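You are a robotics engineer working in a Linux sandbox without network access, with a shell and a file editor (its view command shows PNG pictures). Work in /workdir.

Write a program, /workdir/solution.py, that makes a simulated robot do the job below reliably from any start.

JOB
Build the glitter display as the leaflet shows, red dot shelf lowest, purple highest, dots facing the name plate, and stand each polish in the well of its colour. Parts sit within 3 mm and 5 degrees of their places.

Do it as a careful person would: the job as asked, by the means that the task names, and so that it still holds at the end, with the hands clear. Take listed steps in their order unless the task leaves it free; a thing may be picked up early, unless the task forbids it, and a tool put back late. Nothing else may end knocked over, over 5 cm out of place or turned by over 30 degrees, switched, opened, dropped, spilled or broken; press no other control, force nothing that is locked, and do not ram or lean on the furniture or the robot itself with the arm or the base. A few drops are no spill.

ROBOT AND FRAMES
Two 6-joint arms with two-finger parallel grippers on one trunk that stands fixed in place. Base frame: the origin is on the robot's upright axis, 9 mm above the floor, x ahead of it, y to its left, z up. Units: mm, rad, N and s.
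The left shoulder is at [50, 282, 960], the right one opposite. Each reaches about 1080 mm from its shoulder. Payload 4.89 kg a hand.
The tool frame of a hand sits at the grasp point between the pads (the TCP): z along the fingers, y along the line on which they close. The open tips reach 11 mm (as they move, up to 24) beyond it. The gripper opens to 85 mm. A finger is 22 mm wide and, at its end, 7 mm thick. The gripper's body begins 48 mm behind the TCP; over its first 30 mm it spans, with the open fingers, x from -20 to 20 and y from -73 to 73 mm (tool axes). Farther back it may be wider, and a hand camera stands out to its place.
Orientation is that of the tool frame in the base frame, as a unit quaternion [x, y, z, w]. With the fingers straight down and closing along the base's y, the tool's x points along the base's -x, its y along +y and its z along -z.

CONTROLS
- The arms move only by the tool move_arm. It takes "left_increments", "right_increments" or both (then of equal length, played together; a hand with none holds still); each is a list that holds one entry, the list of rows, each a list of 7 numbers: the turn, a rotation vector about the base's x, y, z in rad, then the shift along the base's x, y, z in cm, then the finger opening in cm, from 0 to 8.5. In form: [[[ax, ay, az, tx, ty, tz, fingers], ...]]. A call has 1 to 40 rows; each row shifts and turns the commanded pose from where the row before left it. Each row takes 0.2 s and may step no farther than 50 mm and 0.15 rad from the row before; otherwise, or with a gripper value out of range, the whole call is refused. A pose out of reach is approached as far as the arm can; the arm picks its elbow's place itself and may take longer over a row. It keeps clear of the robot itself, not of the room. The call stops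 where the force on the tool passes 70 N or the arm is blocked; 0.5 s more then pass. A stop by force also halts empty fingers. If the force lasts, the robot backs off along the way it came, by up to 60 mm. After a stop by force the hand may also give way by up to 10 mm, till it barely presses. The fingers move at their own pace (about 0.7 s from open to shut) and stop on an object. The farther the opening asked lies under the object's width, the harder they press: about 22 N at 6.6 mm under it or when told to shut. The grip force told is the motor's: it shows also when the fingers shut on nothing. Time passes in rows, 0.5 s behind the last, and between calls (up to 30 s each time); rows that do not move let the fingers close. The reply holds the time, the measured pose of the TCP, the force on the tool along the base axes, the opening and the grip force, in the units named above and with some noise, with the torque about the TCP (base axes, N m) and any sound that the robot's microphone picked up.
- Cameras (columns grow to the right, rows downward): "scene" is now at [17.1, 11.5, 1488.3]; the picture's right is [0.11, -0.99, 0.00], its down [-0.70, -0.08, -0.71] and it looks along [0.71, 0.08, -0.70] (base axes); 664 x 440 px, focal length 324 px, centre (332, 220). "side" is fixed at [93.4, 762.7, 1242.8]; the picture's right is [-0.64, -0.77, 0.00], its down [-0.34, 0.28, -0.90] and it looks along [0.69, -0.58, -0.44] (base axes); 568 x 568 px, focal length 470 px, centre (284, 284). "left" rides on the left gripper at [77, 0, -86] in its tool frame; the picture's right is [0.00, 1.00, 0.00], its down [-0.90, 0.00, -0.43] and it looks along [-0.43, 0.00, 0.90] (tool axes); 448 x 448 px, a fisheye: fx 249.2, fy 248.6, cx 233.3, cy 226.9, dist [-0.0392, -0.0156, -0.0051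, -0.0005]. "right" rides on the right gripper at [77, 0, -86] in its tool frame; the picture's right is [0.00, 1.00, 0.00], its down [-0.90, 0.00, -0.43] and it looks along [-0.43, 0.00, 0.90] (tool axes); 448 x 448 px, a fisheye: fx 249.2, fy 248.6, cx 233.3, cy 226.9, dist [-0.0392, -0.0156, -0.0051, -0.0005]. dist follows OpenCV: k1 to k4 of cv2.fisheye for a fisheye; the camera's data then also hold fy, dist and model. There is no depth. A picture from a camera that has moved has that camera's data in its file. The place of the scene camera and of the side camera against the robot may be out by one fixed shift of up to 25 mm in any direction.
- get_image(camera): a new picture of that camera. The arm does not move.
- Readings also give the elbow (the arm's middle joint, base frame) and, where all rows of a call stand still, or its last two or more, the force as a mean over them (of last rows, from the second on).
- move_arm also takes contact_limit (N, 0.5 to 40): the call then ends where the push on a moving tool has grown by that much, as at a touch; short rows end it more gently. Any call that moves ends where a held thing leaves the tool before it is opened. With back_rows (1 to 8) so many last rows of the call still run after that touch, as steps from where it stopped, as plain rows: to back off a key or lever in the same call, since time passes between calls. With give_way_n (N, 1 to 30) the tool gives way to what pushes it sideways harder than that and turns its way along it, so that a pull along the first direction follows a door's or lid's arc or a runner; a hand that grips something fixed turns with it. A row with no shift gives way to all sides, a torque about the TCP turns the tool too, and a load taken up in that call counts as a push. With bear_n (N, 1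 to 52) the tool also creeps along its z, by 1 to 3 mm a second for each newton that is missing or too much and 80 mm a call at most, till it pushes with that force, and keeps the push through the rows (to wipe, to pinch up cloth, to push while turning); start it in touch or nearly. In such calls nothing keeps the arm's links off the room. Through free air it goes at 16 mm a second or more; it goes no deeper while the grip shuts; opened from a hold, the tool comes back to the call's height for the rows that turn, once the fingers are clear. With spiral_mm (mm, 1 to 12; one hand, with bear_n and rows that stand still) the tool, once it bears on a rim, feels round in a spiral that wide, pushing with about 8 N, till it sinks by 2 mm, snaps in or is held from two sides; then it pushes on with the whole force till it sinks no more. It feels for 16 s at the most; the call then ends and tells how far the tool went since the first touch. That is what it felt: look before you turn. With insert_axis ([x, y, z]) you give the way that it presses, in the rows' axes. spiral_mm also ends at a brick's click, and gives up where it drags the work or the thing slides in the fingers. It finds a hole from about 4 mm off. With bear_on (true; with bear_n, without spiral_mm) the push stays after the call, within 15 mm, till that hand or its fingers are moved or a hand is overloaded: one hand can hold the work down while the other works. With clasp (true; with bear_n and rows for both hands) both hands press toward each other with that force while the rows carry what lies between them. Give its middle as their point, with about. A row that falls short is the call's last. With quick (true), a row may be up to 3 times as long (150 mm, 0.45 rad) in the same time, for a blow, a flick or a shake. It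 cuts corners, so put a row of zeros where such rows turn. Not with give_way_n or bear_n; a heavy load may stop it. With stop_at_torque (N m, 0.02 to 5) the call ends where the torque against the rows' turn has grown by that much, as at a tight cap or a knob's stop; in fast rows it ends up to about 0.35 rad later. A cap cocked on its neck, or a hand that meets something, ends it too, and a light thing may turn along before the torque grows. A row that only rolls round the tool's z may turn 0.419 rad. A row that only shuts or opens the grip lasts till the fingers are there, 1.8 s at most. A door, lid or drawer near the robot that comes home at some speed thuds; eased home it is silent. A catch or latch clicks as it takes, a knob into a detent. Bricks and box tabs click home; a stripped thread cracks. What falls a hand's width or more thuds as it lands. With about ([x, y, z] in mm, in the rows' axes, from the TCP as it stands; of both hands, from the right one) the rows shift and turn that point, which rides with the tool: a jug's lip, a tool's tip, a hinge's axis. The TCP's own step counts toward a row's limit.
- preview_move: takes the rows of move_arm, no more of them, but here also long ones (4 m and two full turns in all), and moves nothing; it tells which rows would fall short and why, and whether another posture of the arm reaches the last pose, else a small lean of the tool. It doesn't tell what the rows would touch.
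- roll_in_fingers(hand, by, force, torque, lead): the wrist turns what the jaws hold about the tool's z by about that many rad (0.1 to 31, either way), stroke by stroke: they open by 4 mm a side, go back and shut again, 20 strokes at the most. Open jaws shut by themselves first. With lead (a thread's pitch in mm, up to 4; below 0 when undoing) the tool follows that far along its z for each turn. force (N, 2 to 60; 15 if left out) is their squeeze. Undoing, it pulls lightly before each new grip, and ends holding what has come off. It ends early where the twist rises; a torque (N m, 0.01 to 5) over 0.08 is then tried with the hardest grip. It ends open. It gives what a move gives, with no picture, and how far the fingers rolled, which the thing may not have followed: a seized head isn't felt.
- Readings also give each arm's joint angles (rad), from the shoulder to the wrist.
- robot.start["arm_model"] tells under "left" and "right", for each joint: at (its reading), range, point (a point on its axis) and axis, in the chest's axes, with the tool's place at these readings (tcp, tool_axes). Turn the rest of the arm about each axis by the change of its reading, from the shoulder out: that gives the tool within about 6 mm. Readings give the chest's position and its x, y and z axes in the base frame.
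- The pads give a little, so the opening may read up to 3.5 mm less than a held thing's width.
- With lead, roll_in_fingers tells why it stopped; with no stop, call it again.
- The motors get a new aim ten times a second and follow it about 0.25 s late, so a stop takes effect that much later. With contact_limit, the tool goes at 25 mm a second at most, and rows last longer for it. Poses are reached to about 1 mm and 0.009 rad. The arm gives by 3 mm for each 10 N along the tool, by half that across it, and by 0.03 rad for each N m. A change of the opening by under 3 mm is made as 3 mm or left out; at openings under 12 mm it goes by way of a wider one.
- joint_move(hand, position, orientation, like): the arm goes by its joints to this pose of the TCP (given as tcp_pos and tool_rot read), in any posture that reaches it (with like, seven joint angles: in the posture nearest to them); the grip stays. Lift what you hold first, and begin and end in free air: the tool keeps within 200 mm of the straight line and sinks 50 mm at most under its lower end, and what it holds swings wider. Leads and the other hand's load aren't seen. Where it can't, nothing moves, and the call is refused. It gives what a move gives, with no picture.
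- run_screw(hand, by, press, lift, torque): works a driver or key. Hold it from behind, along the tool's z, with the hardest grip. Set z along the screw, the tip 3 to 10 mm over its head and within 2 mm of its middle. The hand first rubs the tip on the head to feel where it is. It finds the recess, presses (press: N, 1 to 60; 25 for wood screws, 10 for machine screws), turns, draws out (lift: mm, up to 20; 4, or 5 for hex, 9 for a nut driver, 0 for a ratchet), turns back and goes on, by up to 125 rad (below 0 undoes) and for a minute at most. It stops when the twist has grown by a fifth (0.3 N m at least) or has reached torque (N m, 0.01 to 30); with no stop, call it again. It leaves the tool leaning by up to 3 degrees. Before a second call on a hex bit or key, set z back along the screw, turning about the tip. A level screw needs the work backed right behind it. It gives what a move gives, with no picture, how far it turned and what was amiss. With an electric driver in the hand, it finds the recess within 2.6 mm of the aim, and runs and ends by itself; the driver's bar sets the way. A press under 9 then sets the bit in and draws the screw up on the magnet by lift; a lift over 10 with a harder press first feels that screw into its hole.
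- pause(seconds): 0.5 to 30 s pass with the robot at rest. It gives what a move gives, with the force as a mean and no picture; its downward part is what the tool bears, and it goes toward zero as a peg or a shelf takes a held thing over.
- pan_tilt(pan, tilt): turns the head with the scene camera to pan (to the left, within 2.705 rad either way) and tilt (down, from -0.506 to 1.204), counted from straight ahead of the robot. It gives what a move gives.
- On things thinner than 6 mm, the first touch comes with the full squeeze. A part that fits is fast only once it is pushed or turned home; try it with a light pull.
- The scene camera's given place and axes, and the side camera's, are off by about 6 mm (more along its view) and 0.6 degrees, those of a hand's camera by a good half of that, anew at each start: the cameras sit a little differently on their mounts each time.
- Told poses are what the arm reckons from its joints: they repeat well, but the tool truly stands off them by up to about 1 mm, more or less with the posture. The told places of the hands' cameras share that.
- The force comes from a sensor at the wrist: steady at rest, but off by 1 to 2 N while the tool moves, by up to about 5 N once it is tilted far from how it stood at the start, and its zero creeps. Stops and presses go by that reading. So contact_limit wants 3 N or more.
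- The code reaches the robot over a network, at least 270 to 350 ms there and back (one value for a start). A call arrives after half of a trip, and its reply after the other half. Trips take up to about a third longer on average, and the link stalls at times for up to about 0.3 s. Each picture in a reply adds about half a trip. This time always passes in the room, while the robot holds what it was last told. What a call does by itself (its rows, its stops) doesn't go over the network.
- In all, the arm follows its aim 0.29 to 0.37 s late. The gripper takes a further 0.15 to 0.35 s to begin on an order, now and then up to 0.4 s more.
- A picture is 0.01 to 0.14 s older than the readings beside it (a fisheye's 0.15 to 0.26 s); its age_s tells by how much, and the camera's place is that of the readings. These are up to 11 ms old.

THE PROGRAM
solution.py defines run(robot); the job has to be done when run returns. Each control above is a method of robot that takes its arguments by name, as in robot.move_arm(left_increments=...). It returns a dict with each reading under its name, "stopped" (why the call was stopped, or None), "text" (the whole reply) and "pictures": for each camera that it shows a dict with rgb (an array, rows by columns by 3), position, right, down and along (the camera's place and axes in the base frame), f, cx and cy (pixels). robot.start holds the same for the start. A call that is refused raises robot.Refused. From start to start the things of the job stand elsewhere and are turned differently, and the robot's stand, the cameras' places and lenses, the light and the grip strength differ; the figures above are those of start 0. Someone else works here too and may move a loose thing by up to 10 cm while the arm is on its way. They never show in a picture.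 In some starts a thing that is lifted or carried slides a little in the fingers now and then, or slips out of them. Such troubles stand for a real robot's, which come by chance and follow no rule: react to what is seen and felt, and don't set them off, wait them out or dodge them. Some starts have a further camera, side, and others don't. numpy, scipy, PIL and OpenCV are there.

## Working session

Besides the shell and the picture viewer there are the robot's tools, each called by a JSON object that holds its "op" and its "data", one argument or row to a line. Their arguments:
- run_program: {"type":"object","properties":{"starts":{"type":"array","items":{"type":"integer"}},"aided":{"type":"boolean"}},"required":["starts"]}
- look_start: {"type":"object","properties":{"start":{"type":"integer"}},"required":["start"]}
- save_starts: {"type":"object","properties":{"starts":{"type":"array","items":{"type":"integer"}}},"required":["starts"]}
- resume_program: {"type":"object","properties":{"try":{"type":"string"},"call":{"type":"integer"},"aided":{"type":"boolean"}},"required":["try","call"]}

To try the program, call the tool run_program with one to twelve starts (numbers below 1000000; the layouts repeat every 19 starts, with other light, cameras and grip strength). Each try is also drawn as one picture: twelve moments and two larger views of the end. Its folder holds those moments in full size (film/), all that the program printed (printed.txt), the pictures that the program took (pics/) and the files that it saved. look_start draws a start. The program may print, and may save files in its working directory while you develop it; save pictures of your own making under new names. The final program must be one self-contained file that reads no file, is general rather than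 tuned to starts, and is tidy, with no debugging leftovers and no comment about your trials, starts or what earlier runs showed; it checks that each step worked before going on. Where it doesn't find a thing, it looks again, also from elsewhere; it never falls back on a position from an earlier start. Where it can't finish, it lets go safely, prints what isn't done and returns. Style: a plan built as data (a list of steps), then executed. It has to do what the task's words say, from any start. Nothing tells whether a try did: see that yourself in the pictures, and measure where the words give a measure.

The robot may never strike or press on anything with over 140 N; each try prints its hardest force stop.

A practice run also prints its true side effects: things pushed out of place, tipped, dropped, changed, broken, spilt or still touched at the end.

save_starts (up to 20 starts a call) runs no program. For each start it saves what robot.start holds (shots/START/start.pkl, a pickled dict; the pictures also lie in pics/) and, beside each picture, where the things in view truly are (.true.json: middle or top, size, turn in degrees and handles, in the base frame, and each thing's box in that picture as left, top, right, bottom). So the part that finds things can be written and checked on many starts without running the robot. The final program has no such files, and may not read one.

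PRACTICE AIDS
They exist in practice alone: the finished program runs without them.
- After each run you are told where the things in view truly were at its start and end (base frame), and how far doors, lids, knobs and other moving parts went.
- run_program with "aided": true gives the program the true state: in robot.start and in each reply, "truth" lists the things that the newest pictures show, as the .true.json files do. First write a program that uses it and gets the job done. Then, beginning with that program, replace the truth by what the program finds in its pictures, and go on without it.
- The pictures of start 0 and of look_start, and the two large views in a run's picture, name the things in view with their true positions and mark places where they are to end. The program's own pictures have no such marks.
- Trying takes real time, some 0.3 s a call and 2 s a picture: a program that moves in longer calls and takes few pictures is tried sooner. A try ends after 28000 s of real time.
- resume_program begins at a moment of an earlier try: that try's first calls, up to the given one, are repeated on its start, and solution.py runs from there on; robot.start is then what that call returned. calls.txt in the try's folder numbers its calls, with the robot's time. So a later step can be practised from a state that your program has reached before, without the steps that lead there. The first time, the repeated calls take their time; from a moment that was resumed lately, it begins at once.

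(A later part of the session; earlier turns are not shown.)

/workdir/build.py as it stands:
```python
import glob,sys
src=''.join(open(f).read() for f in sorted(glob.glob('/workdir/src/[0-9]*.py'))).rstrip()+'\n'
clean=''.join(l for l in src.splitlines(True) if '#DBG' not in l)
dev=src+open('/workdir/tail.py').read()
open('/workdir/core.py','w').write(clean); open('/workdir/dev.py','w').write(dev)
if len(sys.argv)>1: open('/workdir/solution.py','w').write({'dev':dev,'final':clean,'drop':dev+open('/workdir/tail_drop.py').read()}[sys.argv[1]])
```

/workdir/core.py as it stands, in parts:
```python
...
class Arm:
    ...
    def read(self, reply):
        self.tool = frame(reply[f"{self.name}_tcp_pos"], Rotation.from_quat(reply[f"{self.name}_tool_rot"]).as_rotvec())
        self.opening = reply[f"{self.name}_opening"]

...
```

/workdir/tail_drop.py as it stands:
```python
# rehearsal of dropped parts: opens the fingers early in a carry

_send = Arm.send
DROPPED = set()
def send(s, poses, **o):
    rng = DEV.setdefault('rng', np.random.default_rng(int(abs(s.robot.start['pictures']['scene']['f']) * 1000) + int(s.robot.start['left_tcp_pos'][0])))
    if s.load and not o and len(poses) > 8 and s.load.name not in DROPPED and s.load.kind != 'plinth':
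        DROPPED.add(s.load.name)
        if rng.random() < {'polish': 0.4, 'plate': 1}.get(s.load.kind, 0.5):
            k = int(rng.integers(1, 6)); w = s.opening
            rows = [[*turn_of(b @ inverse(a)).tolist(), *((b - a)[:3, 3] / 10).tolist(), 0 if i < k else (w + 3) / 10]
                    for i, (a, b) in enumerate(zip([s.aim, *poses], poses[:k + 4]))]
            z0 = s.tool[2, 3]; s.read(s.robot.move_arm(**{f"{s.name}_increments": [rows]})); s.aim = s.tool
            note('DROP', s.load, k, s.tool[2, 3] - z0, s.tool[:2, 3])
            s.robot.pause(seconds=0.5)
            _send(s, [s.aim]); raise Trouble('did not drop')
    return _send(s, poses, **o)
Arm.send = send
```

```bash
cd /workdir && cat src/7_planner.py
```

```text
# ---------------------------------------------------------------------------------------------
# Choosing grasps and routes
# ---------------------------------------------------------------------------------------------

HOVER = 45          # the height of the last look over a part's place
CRUISE = 100        # an empty hand travels at least so high over the table
SLIDE = 40          # the plinth is drawn nearer by so much at the most
AWKWARD = 7         # a cost from which a pose is better avoided
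CROWDING = 90       # a neighbour this near may be in the hand's way
SAG = 20            # a load may slide down so far in the fingers
LINK_RADIUS = 46


def clearance(centres, radii, parts, enough=25):
    """For each part, its distance from each row of balls."""
    radii = np.broadcast_to(radii, centres.shape[:2])
    distances = np.full((len(parts), len(centres)), float(enough))
    for part, least in zip(parts, distances):
        skin = apply(part.pose, part.shape.skin)
        beyond = np.maximum(skin.min(0) - centres, centres - skin.max(0))
        near = np.maximum(np.maximum(beyond[..., 0], beyond[..., 1]), beyond[..., 2]) < radii + enough
        np.minimum.at(least, np.nonzero(near)[0], part.distance(centres[near]) - radii[near])
    return distances


class Grasps:
    """The ways to hold a shape, as tool poses in its frame, while it is turned from one pose into another."""

    def __init__(self, shape, start=UPRIGHT, end=UPRIGHT):
        ups = np.array([start[2, :3], end[2, :3]])
        rows = [(tool, tool @ frame(turn=skew), width, min(width + play, WIDE), cost + extra)
                for tool, width, cost in self.holds(shape, ups)
                for skew, play, extra in self.manners(ups[0] @ tool[:3, :3], width, lean_of(start) > 1)
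                if width + play < WIDE + 5]
        self.count = len(rows)
        self.holding, self.taking, self.widths, self.openings, self.costs = (
            np.array([row[i] for row in rows]) for i in range(5))

    @staticmethod
    def holds(shape, ups):
        """Tool poses, with widths and costs, that come from above whichever of the shape's directions is up."""
        floors = [(up, shape.hem if up[2] > 0.9 else np.min(shape.skin @ up) + 2.5) for up in ups]
        for (point, axis, width, cost), angle, sign in product(shape.pinches, np.radians(range(0, 360, 6)), (1, -1)):
            along = Rotation.from_rotvec(angle * axis).apply(np.roll(axis, 1))
            leans = np.arccos(np.clip(-ups @ along, -1, 1))
            if leans.max() > 1.06 or np.max(abs(ups @ axis)) > 0.7:
                continue
            tool, lifted = frame(point + (11 - fingertip(width)) * along), 0
            tool[:3, :3] = np.c_[np.cross(sign * axis, along), sign * axis, along]
            for up, floor in floors:
                lift = max(0, floor - np.min(apply(tool, grid([-11, 11], [0], [fingertip(width)])) @ up))
                tool, lifted = shifted(tool, lift * up), lifted + lift
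            centres, radii = hand_balls(width)
            if lifted < 17 and np.min((shape.distance(apply(tool, centres)) - radii)[radii > 4]) > -0.5:
                yield tool, width, cost + 0.3 * lifted + 1.25 * leans @ leans

    @staticmethod
    def manners(vertical, width, lies):
        """Skews, plays and costs: a thin or lying part can be taken askew, and swings into line as the fingers shut."""
        skews = [(0.42 * X, 28, 8)] if width <= 12 else []
        if lies:
            skews = [(0.55 * vertical, 38, 12), (0.85 * vertical, 62, 28)]
        return [(0 * X, 12, 0), (0 * X, 6, 2), *skews, *((-skew, play, cost) for skew, play, cost in skews)]


@dataclass
class Move:
    """One arm's carrying of a part from where it is to a goal."""
    arm: Arm
    part: Part
    taking: np.ndarray      # the tool's pose in the part's frame before the fingers shut
    holding: np.ndarray     # and after
    width: float
    opening: float
    goal: np.ndarray
    final: bool             # whether the goal is the part's seat and not a spot on the table
    cost: float


class Planner:
    def __init__(self, arms, scene):
        self.arms, self.scene = arms, scene
        self.failed = []    # tool poses at which something went wrong

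    def tool_costs(self, arm, tools, openings, obstacles):
        """How awkward it is for the arm to take or leave a part at each tool pose; infinite if it cannot."""
        stretch = np.maximum(arm.stretch(tools), arm.stretch(shifted(tools, HOVER * Z)))
        roll = abs(arm.roll(tools))
        possible = (stretch < STRETCH_LIMIT - 2) & (roll < ROLL_LIMIT) & (tools[:, 2, 2] < -0.45)
        costs = np.where(possible, 2 * ramp(stretch, 770, STRETCH_LIMIT) ** 2 + 0.15 * roll, np.inf)
        for tool in self.failed:
            costs += 2.5 * ramp(norm((tools - tool)[:, :3, 3]) + 40 * norm((tools - tool)[:, :3, 0]), 30, 0)
        for opening in set(openings[possible]):
            chosen = possible & (openings == opening)
            hand, radii = hand_balls(opening)
            links = arm.link_balls(tools[chosen])
            centres = np.concatenate([apply(tools[chosen], hand), links], 1)
            radii = np.r_[radii, np.full(links.shape[1], LINK_RADIUS)]
            bulky = radii > 20
            room = np.min([clearance(centres + rise * Z, radii + 5 * bulky, obstacles, 12) for rise in (0, 20, HOVER)], 0)
            height = np.min((centres[..., 2] - radii)[:, bulky], 1) - self.scene.table
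            costs[chosen] += np.where((room.min(0) > 0.3) & (height > 15),
                                      4 * np.sum(ramp(room, 12, 0) ** 3, 0) + ramp(height, 100, 15), np.inf)
        return costs

    def options(self, shape, pose, tools, openings, so_far, obstacles):
        """For each arm and grasp: the cost with the shape at that pose, and the best of its turns that look alike."""
        turns = shape.turns() if lean_of(pose) < 0.1 else UPRIGHT[None]
        count = len(turns)
        costs = np.zeros((count, len(self.arms), len(tools))) + so_far
        for index, arm in enumerate(self.arms):
            usable = np.isfinite(costs[0, index])
            poses = (pose @ turns[:, None] @ tools[usable]).reshape(-1, 4, 4)
            costs[:, index, usable] += self.tool_costs(arm, poses, np.tile(openings[usable], count),
                                                       obstacles).reshape(count, -1)
        return costs.min(0), turns[costs.argmin(0)]

    def taking(self, part, grasps, obstacles):
        """The options for taking the part, but for those that would swing it into something."""
        swung = part.pose @ grasps.taking @ inverse(grasps.holding)
        room = clearance(apply(swung, part.shape.skin), 0, obstacles, 1).min(0)
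        costs = np.where(room > room.max() - 4, grasps.costs, np.inf)
        return self.options(part.shape, part.pose, grasps.taking, grasps.openings, costs, obstacles)

    def leaving(self, part, grasps, goal, so_far):
        return self.options(part.shape, goal, grasps.holding, grasps.widths + part.shape.play, so_far,
                            self.scene.others(part))

    def gets_cut_off(self, part):
        """Whether the part can be taken now, but hardly once the parts before it have been built in."""
        grasps, around = Grasps(part.shape, part.pose, part.pose), self.scene.others(part)
        if not grasps.count:
            return False
        later = self.taking(part, grasps, around + self.scene.built_before(part))[0].min()
        return later > 6 and later > self.taking(part, grasps, around)[0].min() + 6

    def moves(self, part, rest, goals, final=False):
        """The best move to each of the goals that the part can be taken to; in all it lies in the same way."""
        grasps = Grasps(part.shape, part.pose, rest)
        if grasps.count:
            taking, turns = self.taking(part, grasps, self.scene.others(part))
            for goal in goals if np.isfinite(taking.min()) else []:
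                costs, end_turns = self.leaving(part, grasps, goal, taking)
                arm, i = best = np.unravel_index(costs.argmin(), costs.shape)
                if np.isfinite(costs[best]):
                    yield Move(self.arms[arm], part, turns[best] @ grasps.taking[i], turns[best] @ grasps.holding[i],
                               grasps.widths[i], grasps.openings[i], goal @ end_turns[best] @ inverse(turns[best]),
                               final, costs[best])

    def stopovers(self, part, rest, away_from=None):
        """Moves that leave the part on the table in the given rest, with the cost of going on from there."""
        ends = [UPRIGHT, *(ON_END if len(part.shape.rests) > 3 else [])]
        onward = next(grasps for grasps in (Grasps(part.shape, rest, end) for end in ends) if grasps.count)
        if rest is UPRIGHT:
            later = self.leaving(part, onward, self.scene.place_of(part), onward.costs)[0]
        else:
            later = onward.costs + (25 if Grasps(part.shape, rest).count else 50)
        obstacles = self.scene.others(part) + self.scene.built_before(part)
        spots = [spot for spot in self.spots(part, rest) if not away_from or away_from.distance(spot[:3, 3]) > 2 * CROWDING]
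        for move in islice(self.moves(part, rest, spots[:200]), 30):
            again = self.options(part.shape, move.goal, onward.taking, onward.openings, later, obstacles)[0].min()
            if np.isfinite(again):
                yield replace(move, cost=move.cost + 4 + again + 8 * self.scene.near_edge(move.goal))

    def next_move(self, part, direct=True):
        """The move that takes the part to its seat, or to a spot from where that is easier, or a neighbour out of its way."""
        direct = direct and self.scene.stands(part)
        moves = list(self.moves(part, UPRIGHT, [self.scene.place_of(part)], True)) if direct else []
        for rest in part.shape.rests:
            if min((move.cost for move in moves), default=np.inf) > (5 if rest is UPRIGHT else 30):
                moves += self.stopovers(part, rest)
        for other in sorted(self.scene.loose(), key=part.distance_to):
            if not moves and other is not part and part.distance_to(other) < CROWDING:
                moves += self.stopovers(other, UPRIGHT, away_from=part)
        if not moves:
            self.scene.lose(part)
            raise Impasse(f"no way was found to move the {part.name}")
        return min(moves, key=lambda move: move.cost)

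    def plinth_move(self, parts):
        """The short slide of the plinth that brings the seats of these parts into easy reach, if they are not."""
        plinth, around = self.scene.plinth, self.scene.others(self.scene.plinth)
        seats = [(part, Grasps(part.shape)) for part in parts]

        def worst_seat(pose):
            return max(self.options(part.shape, pose @ part.seat, grasps.holding, grasps.widths, grasps.costs,
                                    [replace(plinth, pose=pose)])[0].min() for part, grasps in seats)

        moves, now = [], worst_seat(plinth.pose)
        if now > AWKWARD:
            grasps = Grasps(plinth.shape)
            taking = self.taking(plinth, grasps, around)[0]
            for shift in np.r_[SLIDE * circle(12), 0.6 * SLIDE * circle(12)]:
                goal = shifted(plinth.pose, shift)
                if min(replace(plinth, pose=goal).distance(apply(part.pose, part.shape.skin)).min() for part in around) > 10:
                    costs = self.leaving(plinth, grasps, goal, taking)[0]
                    arm, i = np.unravel_index(costs.argmin(), costs.shape)
                    moves.append(Move(self.arms[arm], plinth, grasps.taking[i], grasps.holding[i], grasps.widths[i],
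                                      grasps.widths[i] + 6, goal, False, worst_seat(goal) + 0.1 * costs.min()))
        return min((move for move in moves if move.cost < now), key=lambda move: move.cost, default=None)

    def spots(self, part, rest):
        """Free poses on the table, well apart from each other; those in easy reach and far from its edge come first."""
        yaws = np.arange(12 // (part.shape.symmetry or 12) if rest is UPRIGHT else 12) * np.pi / 6
        turned = np.array([frame(turn=yaw * Z) for yaw in yaws]) @ part.shape.set_down(rest, self.scene.table)
        poses = np.concatenate([shifted(turned, place) for place in grid(range(560, 980, 20), range(-500, 501, 20), [0])])
        poses = poses[self.scene.on_table(apply(poses, part.shape.skin)).all(1)]
        room = clearance(apply(poses, part.shape.skin), 0, self.scene.obstacles(part), 60).min(0)
        far = np.max([norm(poses[:, :3, 3] - arm.root) for arm in self.arms], 0)
        chosen = np.empty((0, 4, 4))
        for i in np.argsort(far - 3 * room + 400 * self.scene.near_edge(poses)):
            if room[i] > 15 and not np.any((norm((chosen - poses[i])[:, :3, 3]) < 35)
                                           & (norm((chosen - poses[i])[:, 0, :3]) < 0.1)):
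                chosen = np.r_[chosen, [poses[i]]]
        return chosen

    def free_rise(self, arm, poses, opening):
        """How far each of the poses has to be raised for the arm and its load to be clear of everything."""
        hand, radii = hand_balls(opening)
        if arm.load:
            skin = apply(arm.held, arm.load.shape.skin)
            hand, radii = np.r_[hand, skin, skin - SAG * arm.aim[2, :3]], np.r_[radii, np.full(2 * len(skin), 2)]
        rises, obstacles = np.zeros(len(poses)), self.scene.obstacles(arm.load)
        for rise in range(0, 300, 10):
            raised = arm.drawn_in(shifted(poses, rise * Z))
            centres = apply(raised, hand)
            rises[(np.min(centres[..., 2] - radii, 1) < self.scene.table + (12 if arm.load else CRUISE))
                  | (clearance(centres, radii, obstacles).min(0) < 15)
                  | (clearance(arm.link_balls(raised), LINK_RADIUS, obstacles).min(0) < 20)] = rise + 10
        return rises

    def in_free_air(self, arm, pose):
        """The pose, raised and drawn in as far as is needed for the wide open hand to be clear of everything."""
        rise = self.free_rise(arm, pose[None], WIDE)[0] if self.scene.obstacles(None) else 0
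        return arm.drawn_in(shifted(pose, rise * Z))

    def route(self, arm, goal):
        """Poses that lead up, across and down to the goal. A load is carried no higher than it has to be."""
        if not self.scene.obstacles(arm.load):
            return list(arm.sweep(arm.aim, goal))
        across = arm.sweep(arm.aim, goal)
        if arm.load:
            across[:, 2, 3] = across[:, 2, 3].min()
        heights = across[:, 2, 3] + self.free_rise(arm, across, arm.opening if arm.load else WIDE)
        apart = abs(np.arange(len(across)) - np.arange(len(across))[:, None])
        heights[[0, -1]] = np.maximum(heights[[0, -1]], (arm.aim[2, 3], goal[2, 3]))
        across[:, 2, 3] = np.max(heights - 25 * np.maximum(apart - 1, 0), 1)
        across = arm.drawn_in(across)
        return [across[0], *across, across[-1], goal]
```

```bash
cd /workdir && cat src/8_job.py src/9_plan.py tail.py
```

```text
# ---------------------------------------------------------------------------------------------
# What the robot does
# ---------------------------------------------------------------------------------------------

# Where the left hand's camera looks from (x, y, tilt), at first and when a part is still missing.
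SURVEYS = ([(720, 120, 0.26), (840, 180, 0.17), (720, 340, 0.26), (840, 460, 0.17), (720, 560, 0.26), (620, 380, 0.1), (620, 100, 0.1)],
           [(540, 300, 0), (660, 10, 0), (820, 20, 0.4), (900, 320, 0.5), (860, 640, 0.35), (620, 700, 0.1)])


class Builder:
    def __init__(self, robot, parts):
        self.arms = [Arm(robot, name) for name in ("left", "right")]
        self.parts, self.scene = parts, Scene(parts)
        self.planner = Planner(self.arms, self.scene)
        self.searches = 0       # how often it has looked around
        self.vanished = []      # the parts that the last survey did not find
        self.slid = False       # whether the plinth has had its one slide

    # The actions that the plan is made of

    def take_stock(self, step):
        self.find(self.scene.plinth)
        self.scene.mark_ground()

    def place_plinth(self, step):
        """Slides the plinth a little on the table if the arms could hardly build on it where it lies."""
        plinth = self.scene.plinth
        self.find(plinth)
        move = None if self.slid else self.planner.plinth_move([part for part in self.parts if part.shape.symmetry == 1])
        if move:
            note('MOVE', plinth, move)  #DBG
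            self.take(move, step)
            try:
                self.slid = True
                move.arm.feel([move.goal @ move.holding], 25)
            finally:
                self.scene.put(plinth, shifted(plinth.pose, (move.arm.tool @ move.arm.held - plinth.pose)[:3, 3] * (1, 1, 0)))
                self.let_go(move.arm)
            self.scene.measure(plinth, [move.arm.look()])

    def clear_the_way(self, step):
        """Moves those parts to handy spots that the display would cut off before their turn comes."""
        self.find(self.scene.plinth)
        for part in self.scene.loose():
            if self.planner.gets_cut_off(part):
                self.carry(self.planner.next_move(part, direct=False), step)

    def bring(self, step):
        """Takes the step's part to its seat, or one stage on its way there."""
        self.find(step.part, self.scene.plinth)
        if not step.part.built:
            self.carry(self.planner.next_move(step.part), step)

    def inspect(self, step):
        """Checks from several sides that the polishes, and so the shelves under them, and the plate still sit right."""
        plinth = self.scene.plinth
        self.find(plinth)
        views = self.look_around(apply(plinth.pose, np.array([(0, -30, 0)]))[0])
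        self.scene.measure(plinth, views)
        self.scene.check_seats([part for part in self.parts if part.built and part.kind in ("polish", "plate")], views)

    def withdraw(self, step):
        self.make_room(None)

    # Looking

    def look_from(self, arm, x, y, tilt):
        """A picture with the camera high over (x, y)."""
        pose = frame(turn=-tilt * Y) @ DOWN
        pose = shifted(pose, (x, y, arm.root[2] + 110) - pose[:3, :3] @ arm.told_mount[:3, 3])
        self.travel(arm, self.planner.in_free_air(arm, pose))
        return arm.picture()

    def look_around(self, place):
        """Views of a place from four sides, and from other sides each time."""
        arm = min(self.arms, key=lambda arm: norm(place - arm.root) - 100 * arm.is_out())
        self.searches += 1
        sides = np.roll(circle(16), self.searches % 4, 0)[::4]
        return [arm.view(self.look_from(arm, *(place + side * (75, 100, 0) - 65 * X)[:2], 0.2)) for side in sides]

    def look_closely(self, arm, tool, over_first=False):
        """Views of what is at this tool pose, from aside and from over it."""
        side = np.sign(-tool[:3, 1] @ self.scene.plinth.pose[:3, 1]) or 1
        aside = arm.rolled(tool @ frame((-50, 90 * side, -100)), arm.roll(tool))
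        views = []
        for pose in [aside, shifted(tool, HOVER * Z)][::-1 if over_first else 1]:
            self.travel(arm, self.planner.in_free_air(arm, pose))
            views.append(arm.look())
        return views

    def survey(self):
        """Looks over the whole table, and again from elsewhere if a part is still missing."""
        views = []
        for stations in SURVEYS:
            for arm in self.arms:
                pictures = [self.look_from(arm, x, arm.side * y, tilt) for x, y, tilt in stations]
                if arm.mount is arm.told_mount:
                    arm.mount = calibrate(pictures, arm.told_mount)
                views += map(arm.view, pictures)
            if self.scene.table is None:
                self.scene.find_table(views)
            if self.scene.table is not None:
                self.scene.identify(views, (480, -800), (1250, 900), fallen=stations is SURVEYS[-1])
            if not self.scene.missing():
                return

    def search_near(self, place):
        """Looks for missing parts around a place, and then for neighbours that they have knocked aside."""
        views, low, high = self.look_around(place), place[:2] - 280, place[:2] + 280
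        neighbours = self.scene.loose()
        self.scene.identify(views, low, high, fallen=True)
        self.scene.review(neighbours, views)
        if not all(part.found for part in neighbours):
            self.scene.identify(views, low, high, fallen=True)

    def find(self, *needed):
        """Looks for the parts that have left their places, first near them and then everywhere."""
        searched = [part for part in self.vanished if part not in needed]
        while strays := [part for part in self.scene.missing() if part.pose is not None and part not in searched]:
            searched.append(strays[0])
            self.search_near(strays[0].pose[:3, 3])
            note('refound', strays[0], strays[0].found, strays[0].built)  #DBG
        if not all(part.found for part in needed):
            self.survey()
            self.vanished = self.scene.missing()
        for part in needed:
            if not part.found:
                raise Impasse(f"the {part.name} is not to be seen")

    # Handling

    def make_room(self, arm):
        for other in self.arms:
            if other is not arm and other.is_out():
                other.follow(self.planner.route(other, other.home))

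    def travel(self, arm, goal):
        self.make_room(arm)
        arm.follow(self.planner.route(arm, goal), settle=2)

    def take(self, move, step):
        arm, part, expected = move.arm, move.part, move.part.pose
        views = self.look_closely(arm, expected @ move.taking)
        self.scene.measure(part, views)
        around = [other for other in self.scene.loose() if other is not part]
        if step.strict:
            self.scene.review(around, views)
        if gap(part.shape, expected, part.pose) > 6 or not all(other.found for other in around):
            raise Trouble("something has been moved")
        tool = part.pose @ move.taking
        arm.grip(move.opening)
        arm.feel([shifted(tool, 35 * Z), shifted(tool, 3 * Z), tool], 6)
        if arm.tool[2, 3] - tool[2, 3] > 2.5:
            raise Trouble("the fingers met something on their way down")
        arm.grip(0)
        note('grip', part, arm.opening)  #DBG
        if abs(arm.opening - move.width) > 3.5:
            self.scene.lose(part)
            raise Trouble("the fingers did not get hold of it")
        miss = inverse(arm.tool) @ tool
        arm.load, arm.origin = part, part.pose
        arm.held = frame(miss[:3, 3] * (1, 0, 1), turn_of(miss) * Y) @ inverse(move.holding)

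    def seen_in_hand(self, arm, view, held, reaches):
        """The fit of the load to the view, with its pose in the tool frame."""
        pads = view.tool @ frame((fingertip(arm.opening) - 11) * Z)
        fit = self.scene.fit(arm.load, view.tool @ held, [view], freedom=IN_HAND, pivot=pads, reaches=reaches)
        note('hand', arm.load, fit, view.tool @ held, pads)  #DBG
        return replace(fit, pose=inverse(view.tool) @ fit.pose)

    def check_hold(self, arm, step):
        """A first look at the load, which may have been pushed along while the fingers came down."""
        fit = self.seen_in_hand(arm, arm.look(), arm.held, (5, 3, 2, 2))
        if fit.edges < 0.7 and step.strict:
            self.scene.lose(arm.load)
            arm.load = None
            raise Trouble("it does not sit in the fingers as it should")
        return fit

    def slide_since(self, at_first, arm, view, step):
        """How the load has slid in the fingers since the first look at it, if it has."""
        now = self.seen_in_hand(arm, view, at_first.pose, (12, 9, 7, 5, 3, 2, 2))
        if now.edges < 0.45 * at_first.edges and step.strict:
            raise Trouble("it hangs askew in the fingers")
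        if gap(arm.load.shape, at_first.pose, now.pose) > 4.5: note('SLID', arm.load, gap(arm.load.shape, at_first.pose, now.pose))  #DBG
        return now.pose @ inverse(at_first.pose) if gap(arm.load.shape, at_first.pose, now.pose) > 4.5 else None

    def put_down(self, arm, goal):
        tool = goal @ inverse(arm.held)
        self.travel(arm, shifted(tool, 20 * Z))
        arm.feel([shifted(tool, 8 * Z), shifted(tool, -5 * Z)], 4)

    def insert(self, arm, home, way_in, doubtful):
        """Lowers the load into its seat, feeling round for it if need be; tells whether it went home."""
        slack = arm.load.shape.slack
        arm.feel([*(shifted(home, offset) for offset in way_in), shifted(home, -4 * Z)], 5)
        note('insert', arm.load, arm.tool[2, 3] - home[2, 3], (arm.tool - home)[:2, 3])  #DBG
        short = arm.tool[2, 3] - home[2, 3]
        if (doubtful or short > slack) and short < 18:
            arm.send([arm.aim] * 2, bear_n=9, spiral_mm=4, insert_axis=[0, 0, -1])
            note('spiral', arm.load, arm.tool[2, 3] - home[2, 3], (arm.tool - home)[:2, 3])  #DBG
        return arm.tool[2, 3] - home[2, 3] < slack + 0.6

    def put_in(self, move, step, at_first):
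        """Takes the load into its seat, allowing for a slide in the fingers and for a shift of the plinth."""
        arm, part, plinth = move.arm, move.part, self.scene.plinth
        seat, way_in = inverse(plinth.pose) @ move.goal, np.array(step.way_in) @ plinth.pose[:3, :3].T
        taken = arm.held
        self.travel(arm, shifted(move.goal @ inverse(taken), way_in[0]))
        for _ in range(2):
            view = arm.look()
            slide = self.slide_since(at_first, arm, view, step) if part.shape.watched else None
            arm.held = taken if slide is None else slide @ taken
            part.pose = view.tool @ arm.held
            self.scene.measure(plinth, [view])
            home = plinth.pose @ seat @ inverse(arm.held)
            if self.insert(arm, home, way_in, doubtful=slide is not None):
                return
            way_out = [shifted(arm.aim, 5 * Z), *(shifted(home, offset) for offset in way_in[::-1])]
            arm.follow([pose for pose in way_out if pose[2, 3] >= way_out[0][2, 3]], settle=2)
        raise Trouble("it would not go into its seat")

    def let_go(self, arm):
        """Opens the fingers just enough, rises, and opens them wide."""
        play, arm.load = arm.load.shape.play if arm.load else 9, None
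        if arm.asked == 0:
            arm.grip(min(arm.opening + play, WIDE))
        way = [arm.drawn_in(shifted(arm.aim, rise * Z)) for rise in (10, 25, HOVER)]
        arm.follow([*way, self.planner.in_free_air(arm, way[-1])])
        arm.grip(WIDE)

    def carry(self, move, step):
        """Carries out a move, and checks by sight that the part has been left where it should be."""
        note('MOVE', move.part, move)  #DBG
        arm, part, tools = move.arm, move.part, [move.part.pose @ move.taking, move.goal @ move.holding]
        try:
            self.take(move, step)
            at_first = self.check_hold(arm, step) if part.shape.symmetry and self.scene.stands(part) else None
            if move.final:
                self.put_in(move, step, at_first)
                self.scene.build_in(part)
            else:
                self.put_down(arm, move.goal)
                self.scene.put(part, move.goal)
        except Trouble:
            self.planner.failed.append(tools[bool(arm.load)])
            raise
        self.let_go(arm)
        views = self.look_closely(arm, tools[1], over_first=True)
        if move.final:
            with suppress(Trouble):
                self.scene.measure(self.scene.plinth, views)
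            self.scene.check_seats([part], views)
        else:
            self.scene.measure(part, views)

    def put_back(self, arm):
        """Puts the load down where it came from, or else on whatever is under it."""
        try:
            self.put_down(arm, arm.origin)
        except Trouble:
            arm.feel([arm.load.shape.set_down(arm.aim @ arm.held, self.scene.table) @ inverse(arm.held)], 4)

    def recover(self):
        """Brings both hands into free air, open and empty."""
        for arm in self.arms:
            if arm.load:
                with suppress(Trouble):
                    if arm.opening > EMPTY:
                        self.put_back(arm)
                pose = arm.tool @ arm.held
                arm.load.pose = pose if arm.opening > EMPTY else arm.load.shape.set_down(pose, self.scene.table)
                self.scene.lose(arm.load)
            if arm.asked < WIDE:
                self.let_go(arm)


# ---------------------------------------------------------------------------------------------
# The plan
# ---------------------------------------------------------------------------------------------

@dataclass(eq=False)
class Step:
    title: str
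    action: callable
    needs: list                 # the steps that have to be done before
    part: Part = None           # the part that it builds in
    way_in: tuple = ((0, 0, HOVER), (0, 0, 13))     # the places that this part passes, from its seat
    needed: bool = True         # false if it only eases later steps
    limit: int = 16             # how often it may be tried
    tries: int = 0
    ran: bool = False           # whether its action has run to its end

    @property
    def done(self):
        return self.part.built if self.part else self.ran

    @property
    def strict(self):
        """Whether it can still afford to begin anew on a mere doubt."""
        return self.tries <= self.limit // 4

    @property
    def due(self):
        return not self.done and self.tries < self.limit and all(step.done for step in self.needs)


def make_plan():
    """The leaflet's steps in its order, with a look over the table before and a check after."""
    def build(name, shape, seat, needs, **manner):
        return Step(f"seat the {name}", Builder.bring, needs, Part(name, shape, seat), **manner)

    stock = [Step("find the parts", Builder.take_stock, [])]
    cheeks = [build(f"{side} cheek", cheek_shape(), frame((x, CHEEK_Y, SLOT_FLOOR)), stock)
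              for side, x in (("left", -CHEEK_X), ("right", CHEEK_X))]
    shelves = []
    for row, (y, z) in zip(ROWS, STEPS):
        shelves.append(build(f"{row[0]} dot shelf", shelf_shape(row), frame((0, CHEEK_Y + y, SLOT_FLOOR + z)),
                             cheeks + shelves, way_in=((0, -4, HOVER), (0, -4, 20), (0, 0, 17))))
    polishes = [build(f"{colour} polish", polish_shape(colour), shelf.part.seat @ frame((x, 0, WELL_FLOOR)), shelves)
                for shelf, row in zip(shelves, ROWS) for colour, x in zip(row, well_places(row))]
    plate = build("name plate", plate_shape(), frame((0, PLATE_Y, SLOT_FLOOR)), shelves)
    plan = [*stock, Step("bring the plinth into reach", Builder.place_plinth, stock, needed=False, limit=4)]
    for step in (*cheeks, *shelves, *reversed(polishes), plate):
        plan += [Step("clear the way", Builder.clear_the_way, step.needs, needed=False, limit=4), step]
    return plan + [Step("check the display", Builder.inspect, stock), Step("take the hands away", Builder.withdraw, [])]


def run(robot):
    plan = make_plan()
    builder = Builder(robot, [step.part for step in plan if step.part])
    while step := next((step for step in plan if step.due), None):
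        try:
            builder.recover()
            step.action(builder, step)
            step.tries, step.ran = step.tries + 1, True
        except Trouble as trouble:
            print(f"Trying to {step.title}: {trouble}")
            step.tries += trouble.weight
    undone = [step.title for step in plan if step.needed and not step.done]
    print("Not done: " + "; ".join(undone) if undone else "The display is built.")


# ---- development only ----
import pickle, traceback
np.set_printoptions(suppress=True, precision=1, linewidth=200)
DEV = dict(log=[], truth={}, last={})
def _f(v): return np.array2string(np.asarray(v, float), formatter={'float_kind': lambda x: f'{x:.1f}'})
def true_miss(part, pose):
    key = {'polish': part.name.split()[0] + ' glitter', 'cheek': 'cheek'}.get(part.kind, part.name)
    tt = [t for t in DEV['truth'] or [] if key in t['name']]
    if not tt: return ''
    mid = apply(pose, np.array([[0, 0, {'polish': 27, 'cheek': 45.6, 'shelf': 8, 'plate': 15, 'plinth': 11}[part.kind]]]))[0]
    t = min(tt, key=lambda t: norm(mid - t['centre']))
    yaw = (np.degrees(np.arctan2(pose[1, 0], pose[0, 0])) - t['yaw'] + 90) % 180 - 90
    return f" T{_f(mid - t['centre'])}" + (f' y{yaw:.1f}' if part.shape.symmetry else '') + (f" tilt{t['tilt']}" if t['tilt'] else '')
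def note(tag, part, *a):
    s = f"{len(DEV['log'])} {tag} {part.name if part else ''} "
    if a and isinstance(a[0], Fit):
        f = a[0]; ref = a[1] if len(a) > 1 else part.pose; piv = a[2] if len(a) > 2 else frame(ref[:3, 3])
        d = inverse(piv) @ f.pose @ inverse(ref) @ piv
        s += f"seen {f.seen:.2f} e {f.edges:.2f} p {f.paint:.2f} d{_f(d[:3, 3])}{_f(np.degrees(turn_of(d)))}" + true_miss(part, f.pose)
    elif a and isinstance(a[0], Move):
        m = a[0]; t = m.goal @ m.holding
        s += f"{m.arm.name} lean {180 - np.degrees(lean_of(t)):.0f} roll {m.arm.roll(part.pose @ m.taking):.1f}>{m.arm.roll(t):.1f} at {_f(apply(m.holding, np.array([[0, 0, fingertip(m.width) - 11]]))[0])} cost {m.cost:.1f} final {m.final} goal {_f(m.goal[:3, 3])}"
    else:
        s += ' '.join(_f(x) if isinstance(x, (np.ndarray, float)) else str(x) for x in a)
        if tag in ('insert', 'spiral'): s += ' F' + str([DEV['last'].get(h + '_ft_force') for h in ('left', 'right') if DEV['last'].get(h + '_opening', 99) < 70])
    print(s)
class Recorder:
    def __init__(s, robot):
        s.robot, s.start, s.Refused = robot, robot.start, robot.Refused
        DEV['truth'] = robot.start.get('truth'); DEV['log'].clear()
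    def __getattr__(s, name):
        def call(**kw):
            r = getattr(s.robot, name)(**kw)
            if r.get('pictures'): DEV['truth'] = r.get('truth')
            else: DEV['last'] = r
            DEV['log'].append((name, kw, dict(r, pictures={k: dict(p, rgb=None) for k, p in (r.get('pictures') or {}).items()})))
            return r
        return call
_run = run
def run(robot):
    import sys
    if type(robot).__name__ != 'Fake': globals()['print'] = lambda *a: open('notes.txt', 'a').write(' '.join(map(str, a)) + '\n')
    try: _run(Recorder(robot))
    except Exception: print(traceback.format_exc()[-900:])
    finally:
        if type(robot).__name__ != 'Fake': pickle.dump((dict(robot.start, pictures={k: dict(p, rgb=None) for k, p in robot.start['pictures'].items()}), DEV['log']), open('log.pkl', 'wb'))
```

```bash
cd /workdir; python3 build.py final; awk 'length>120' solution.py | wc -l; awk 'length>125' solution.py | wc -l; python3 -m pyflakes solution.py 2>&1 | head; ls runs | tail -20; ls start0/pics
```

```text
17
3
python3.13: No module named pyflakes
011_start35
011_start38
011_start50
012_start39
012_start41
012_start42
012_start45
012_start46
012_start48
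012_start51
012_start53
013_start40
013_start43
013_start44
013_start47
013_start49
013_start52
013_start54
013_start55
013_start56
000_left.json
000_left.png
000_right.json
000_right.png
000_scene.json
000_scene.png
000_side.json
000_side.png
```

View /workdir/start0/pics/000_scene.png

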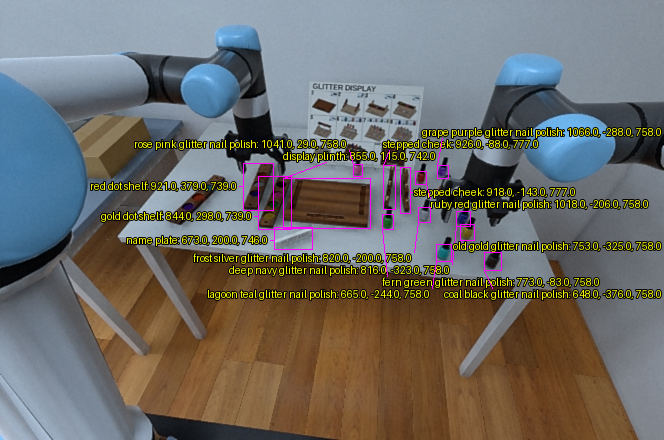

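```bash
cd /workdir && cat > lint.py <<'E'
import ast,re,sys,collections
src=open('core.py').read(); t=ast.parse(src)
words=collections.Counter(re.findall(r'[A-Za-z_]\w*',re.sub(r'""".*?"""','',re.sub(r'#.*','',src),flags=re.S)))
for n in ast.walk(t):
    names=[]
    if isinstance(n,(ast.FunctionDef,ast.ClassDef)): names=[n.name]
    elif isinstance(n,ast.Name) and isinstance(n.ctx,ast.Store): names=[n.id]
    elif isinstance(n,ast.Attribute) and isinstance(n.ctx,ast.Store): names=[n.attr]
    elif isinstance(n,ast.alias): names=[n.asname or n.name]
    for x in names:
        if words[x]<2 and not x.startswith('_'): print('unused',x,n.lineno)
for f in ast.walk(t):
    if isinstance(f,ast.FunctionDef):
        loads={n.id for n in ast.walk(f) if isinstance(n,ast.Name) and isinstance(n.ctx,ast.Load)}
        for n in ast.walk(f):
            if isinstance(n,ast.Name) and isinstance(n.ctx,ast.Store) and n.id not in loads and n.id!='_': print('local unused',f.name,n.id)
        for a in f.args.args:
            if a.arg not in loads and a.arg!='self': print('arg unused',f.name,a.arg)
for i,l in enumerate(src.splitlines(),1):
    if len(l)>120: print(i,len(l),l.strip())
E
python3 lint.py
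```

```text
unused run 1585
arg unused outline up
arg unused take_stock step
arg unused inspect step
arg unused withdraw step
250 122 for yaw in range(0, 360 // (self.symmetry or 90) if rest is UPRIGHT else 360, 4 if self.symmetry else 12)]
274 122 "no wood": np.r_[grid([-146, 146], range(-90, 91, 45), [20]), grid(range(-120, 121, 60), [-111, 111], [20])]}
462 121 return near(-42, 20) * ramp(chroma, 0.1, 0.25) * ramp(chroma, 1.25, 1.0) * ramp(self.rgb[..., 2], 0.75, 0.55)
470 124 return cv2.dilate(ramp(red + blue - 2 * green, 0.02, 0.08) * ramp(green, -0.9, -0.6), np.ones((5, 5), np.uint8))
523 123 lines.append((apply(part.pose, points), tangents @ turn, outward @ turn, colours, np.full(len(points), index)))
589 121 paints = [paint_score(part, views, [*others, *(member for member in moved if member is not part)]) for part in moved]
600 121 shows = view.unhidden(behind, [part, *others]) if colour.startswith("no ") else view.unhidden(points, others)
769 124 views = sorted(views, key=lambda view: norm(view.eye - guess[:3, 3]) - 1000 * view.shows(view.project(skin)).mean())
801 121 """Looks for the missing parts in a stretch of the table: standing on it and, if they may have fallen, anyhow."""
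1113 122 room = np.min([clearance(centres + rise * Z, radii + 5 * bulky, obstacles, 12) for rise in (0, 20, HOVER)], 0)
1172 124 spots = [spot for spot in self.spots(part, rest) if not away_from or away_from.distance(spot[:3, 3]) > 2 * CROWDING]
1179 126 """The move that takes the part to its seat, or to a spot from where that is easier, or a neighbour out of its way."""
1208 125 if min(replace(plinth, pose=goal).distance(apply(part.pose, part.shape.skin)).min() for part in around) > 10:
1219 122 poses = np.concatenate([shifted(turned, place) for place in grid(range(560, 980, 20), range(-500, 501, 20), [0])])
1270 136 SURVEYS = ([(720, 120, 0.26), (840, 180, 0.17), (720, 340, 0.26), (840, 460, 0.17), (720, 560, 0.26), (620, 380, 0.1), (620, 100, 0.1)],
1293 121 move = None if self.slid else self.planner.plinth_move([part for part in self.parts if part.shape.symmetry == 1])
1300 126 self.scene.put(plinth, shifted(plinth.pose, (move.arm.tool @ move.arm.held - plinth.pose)[:3, 3] * (1, 1, 0)))
```

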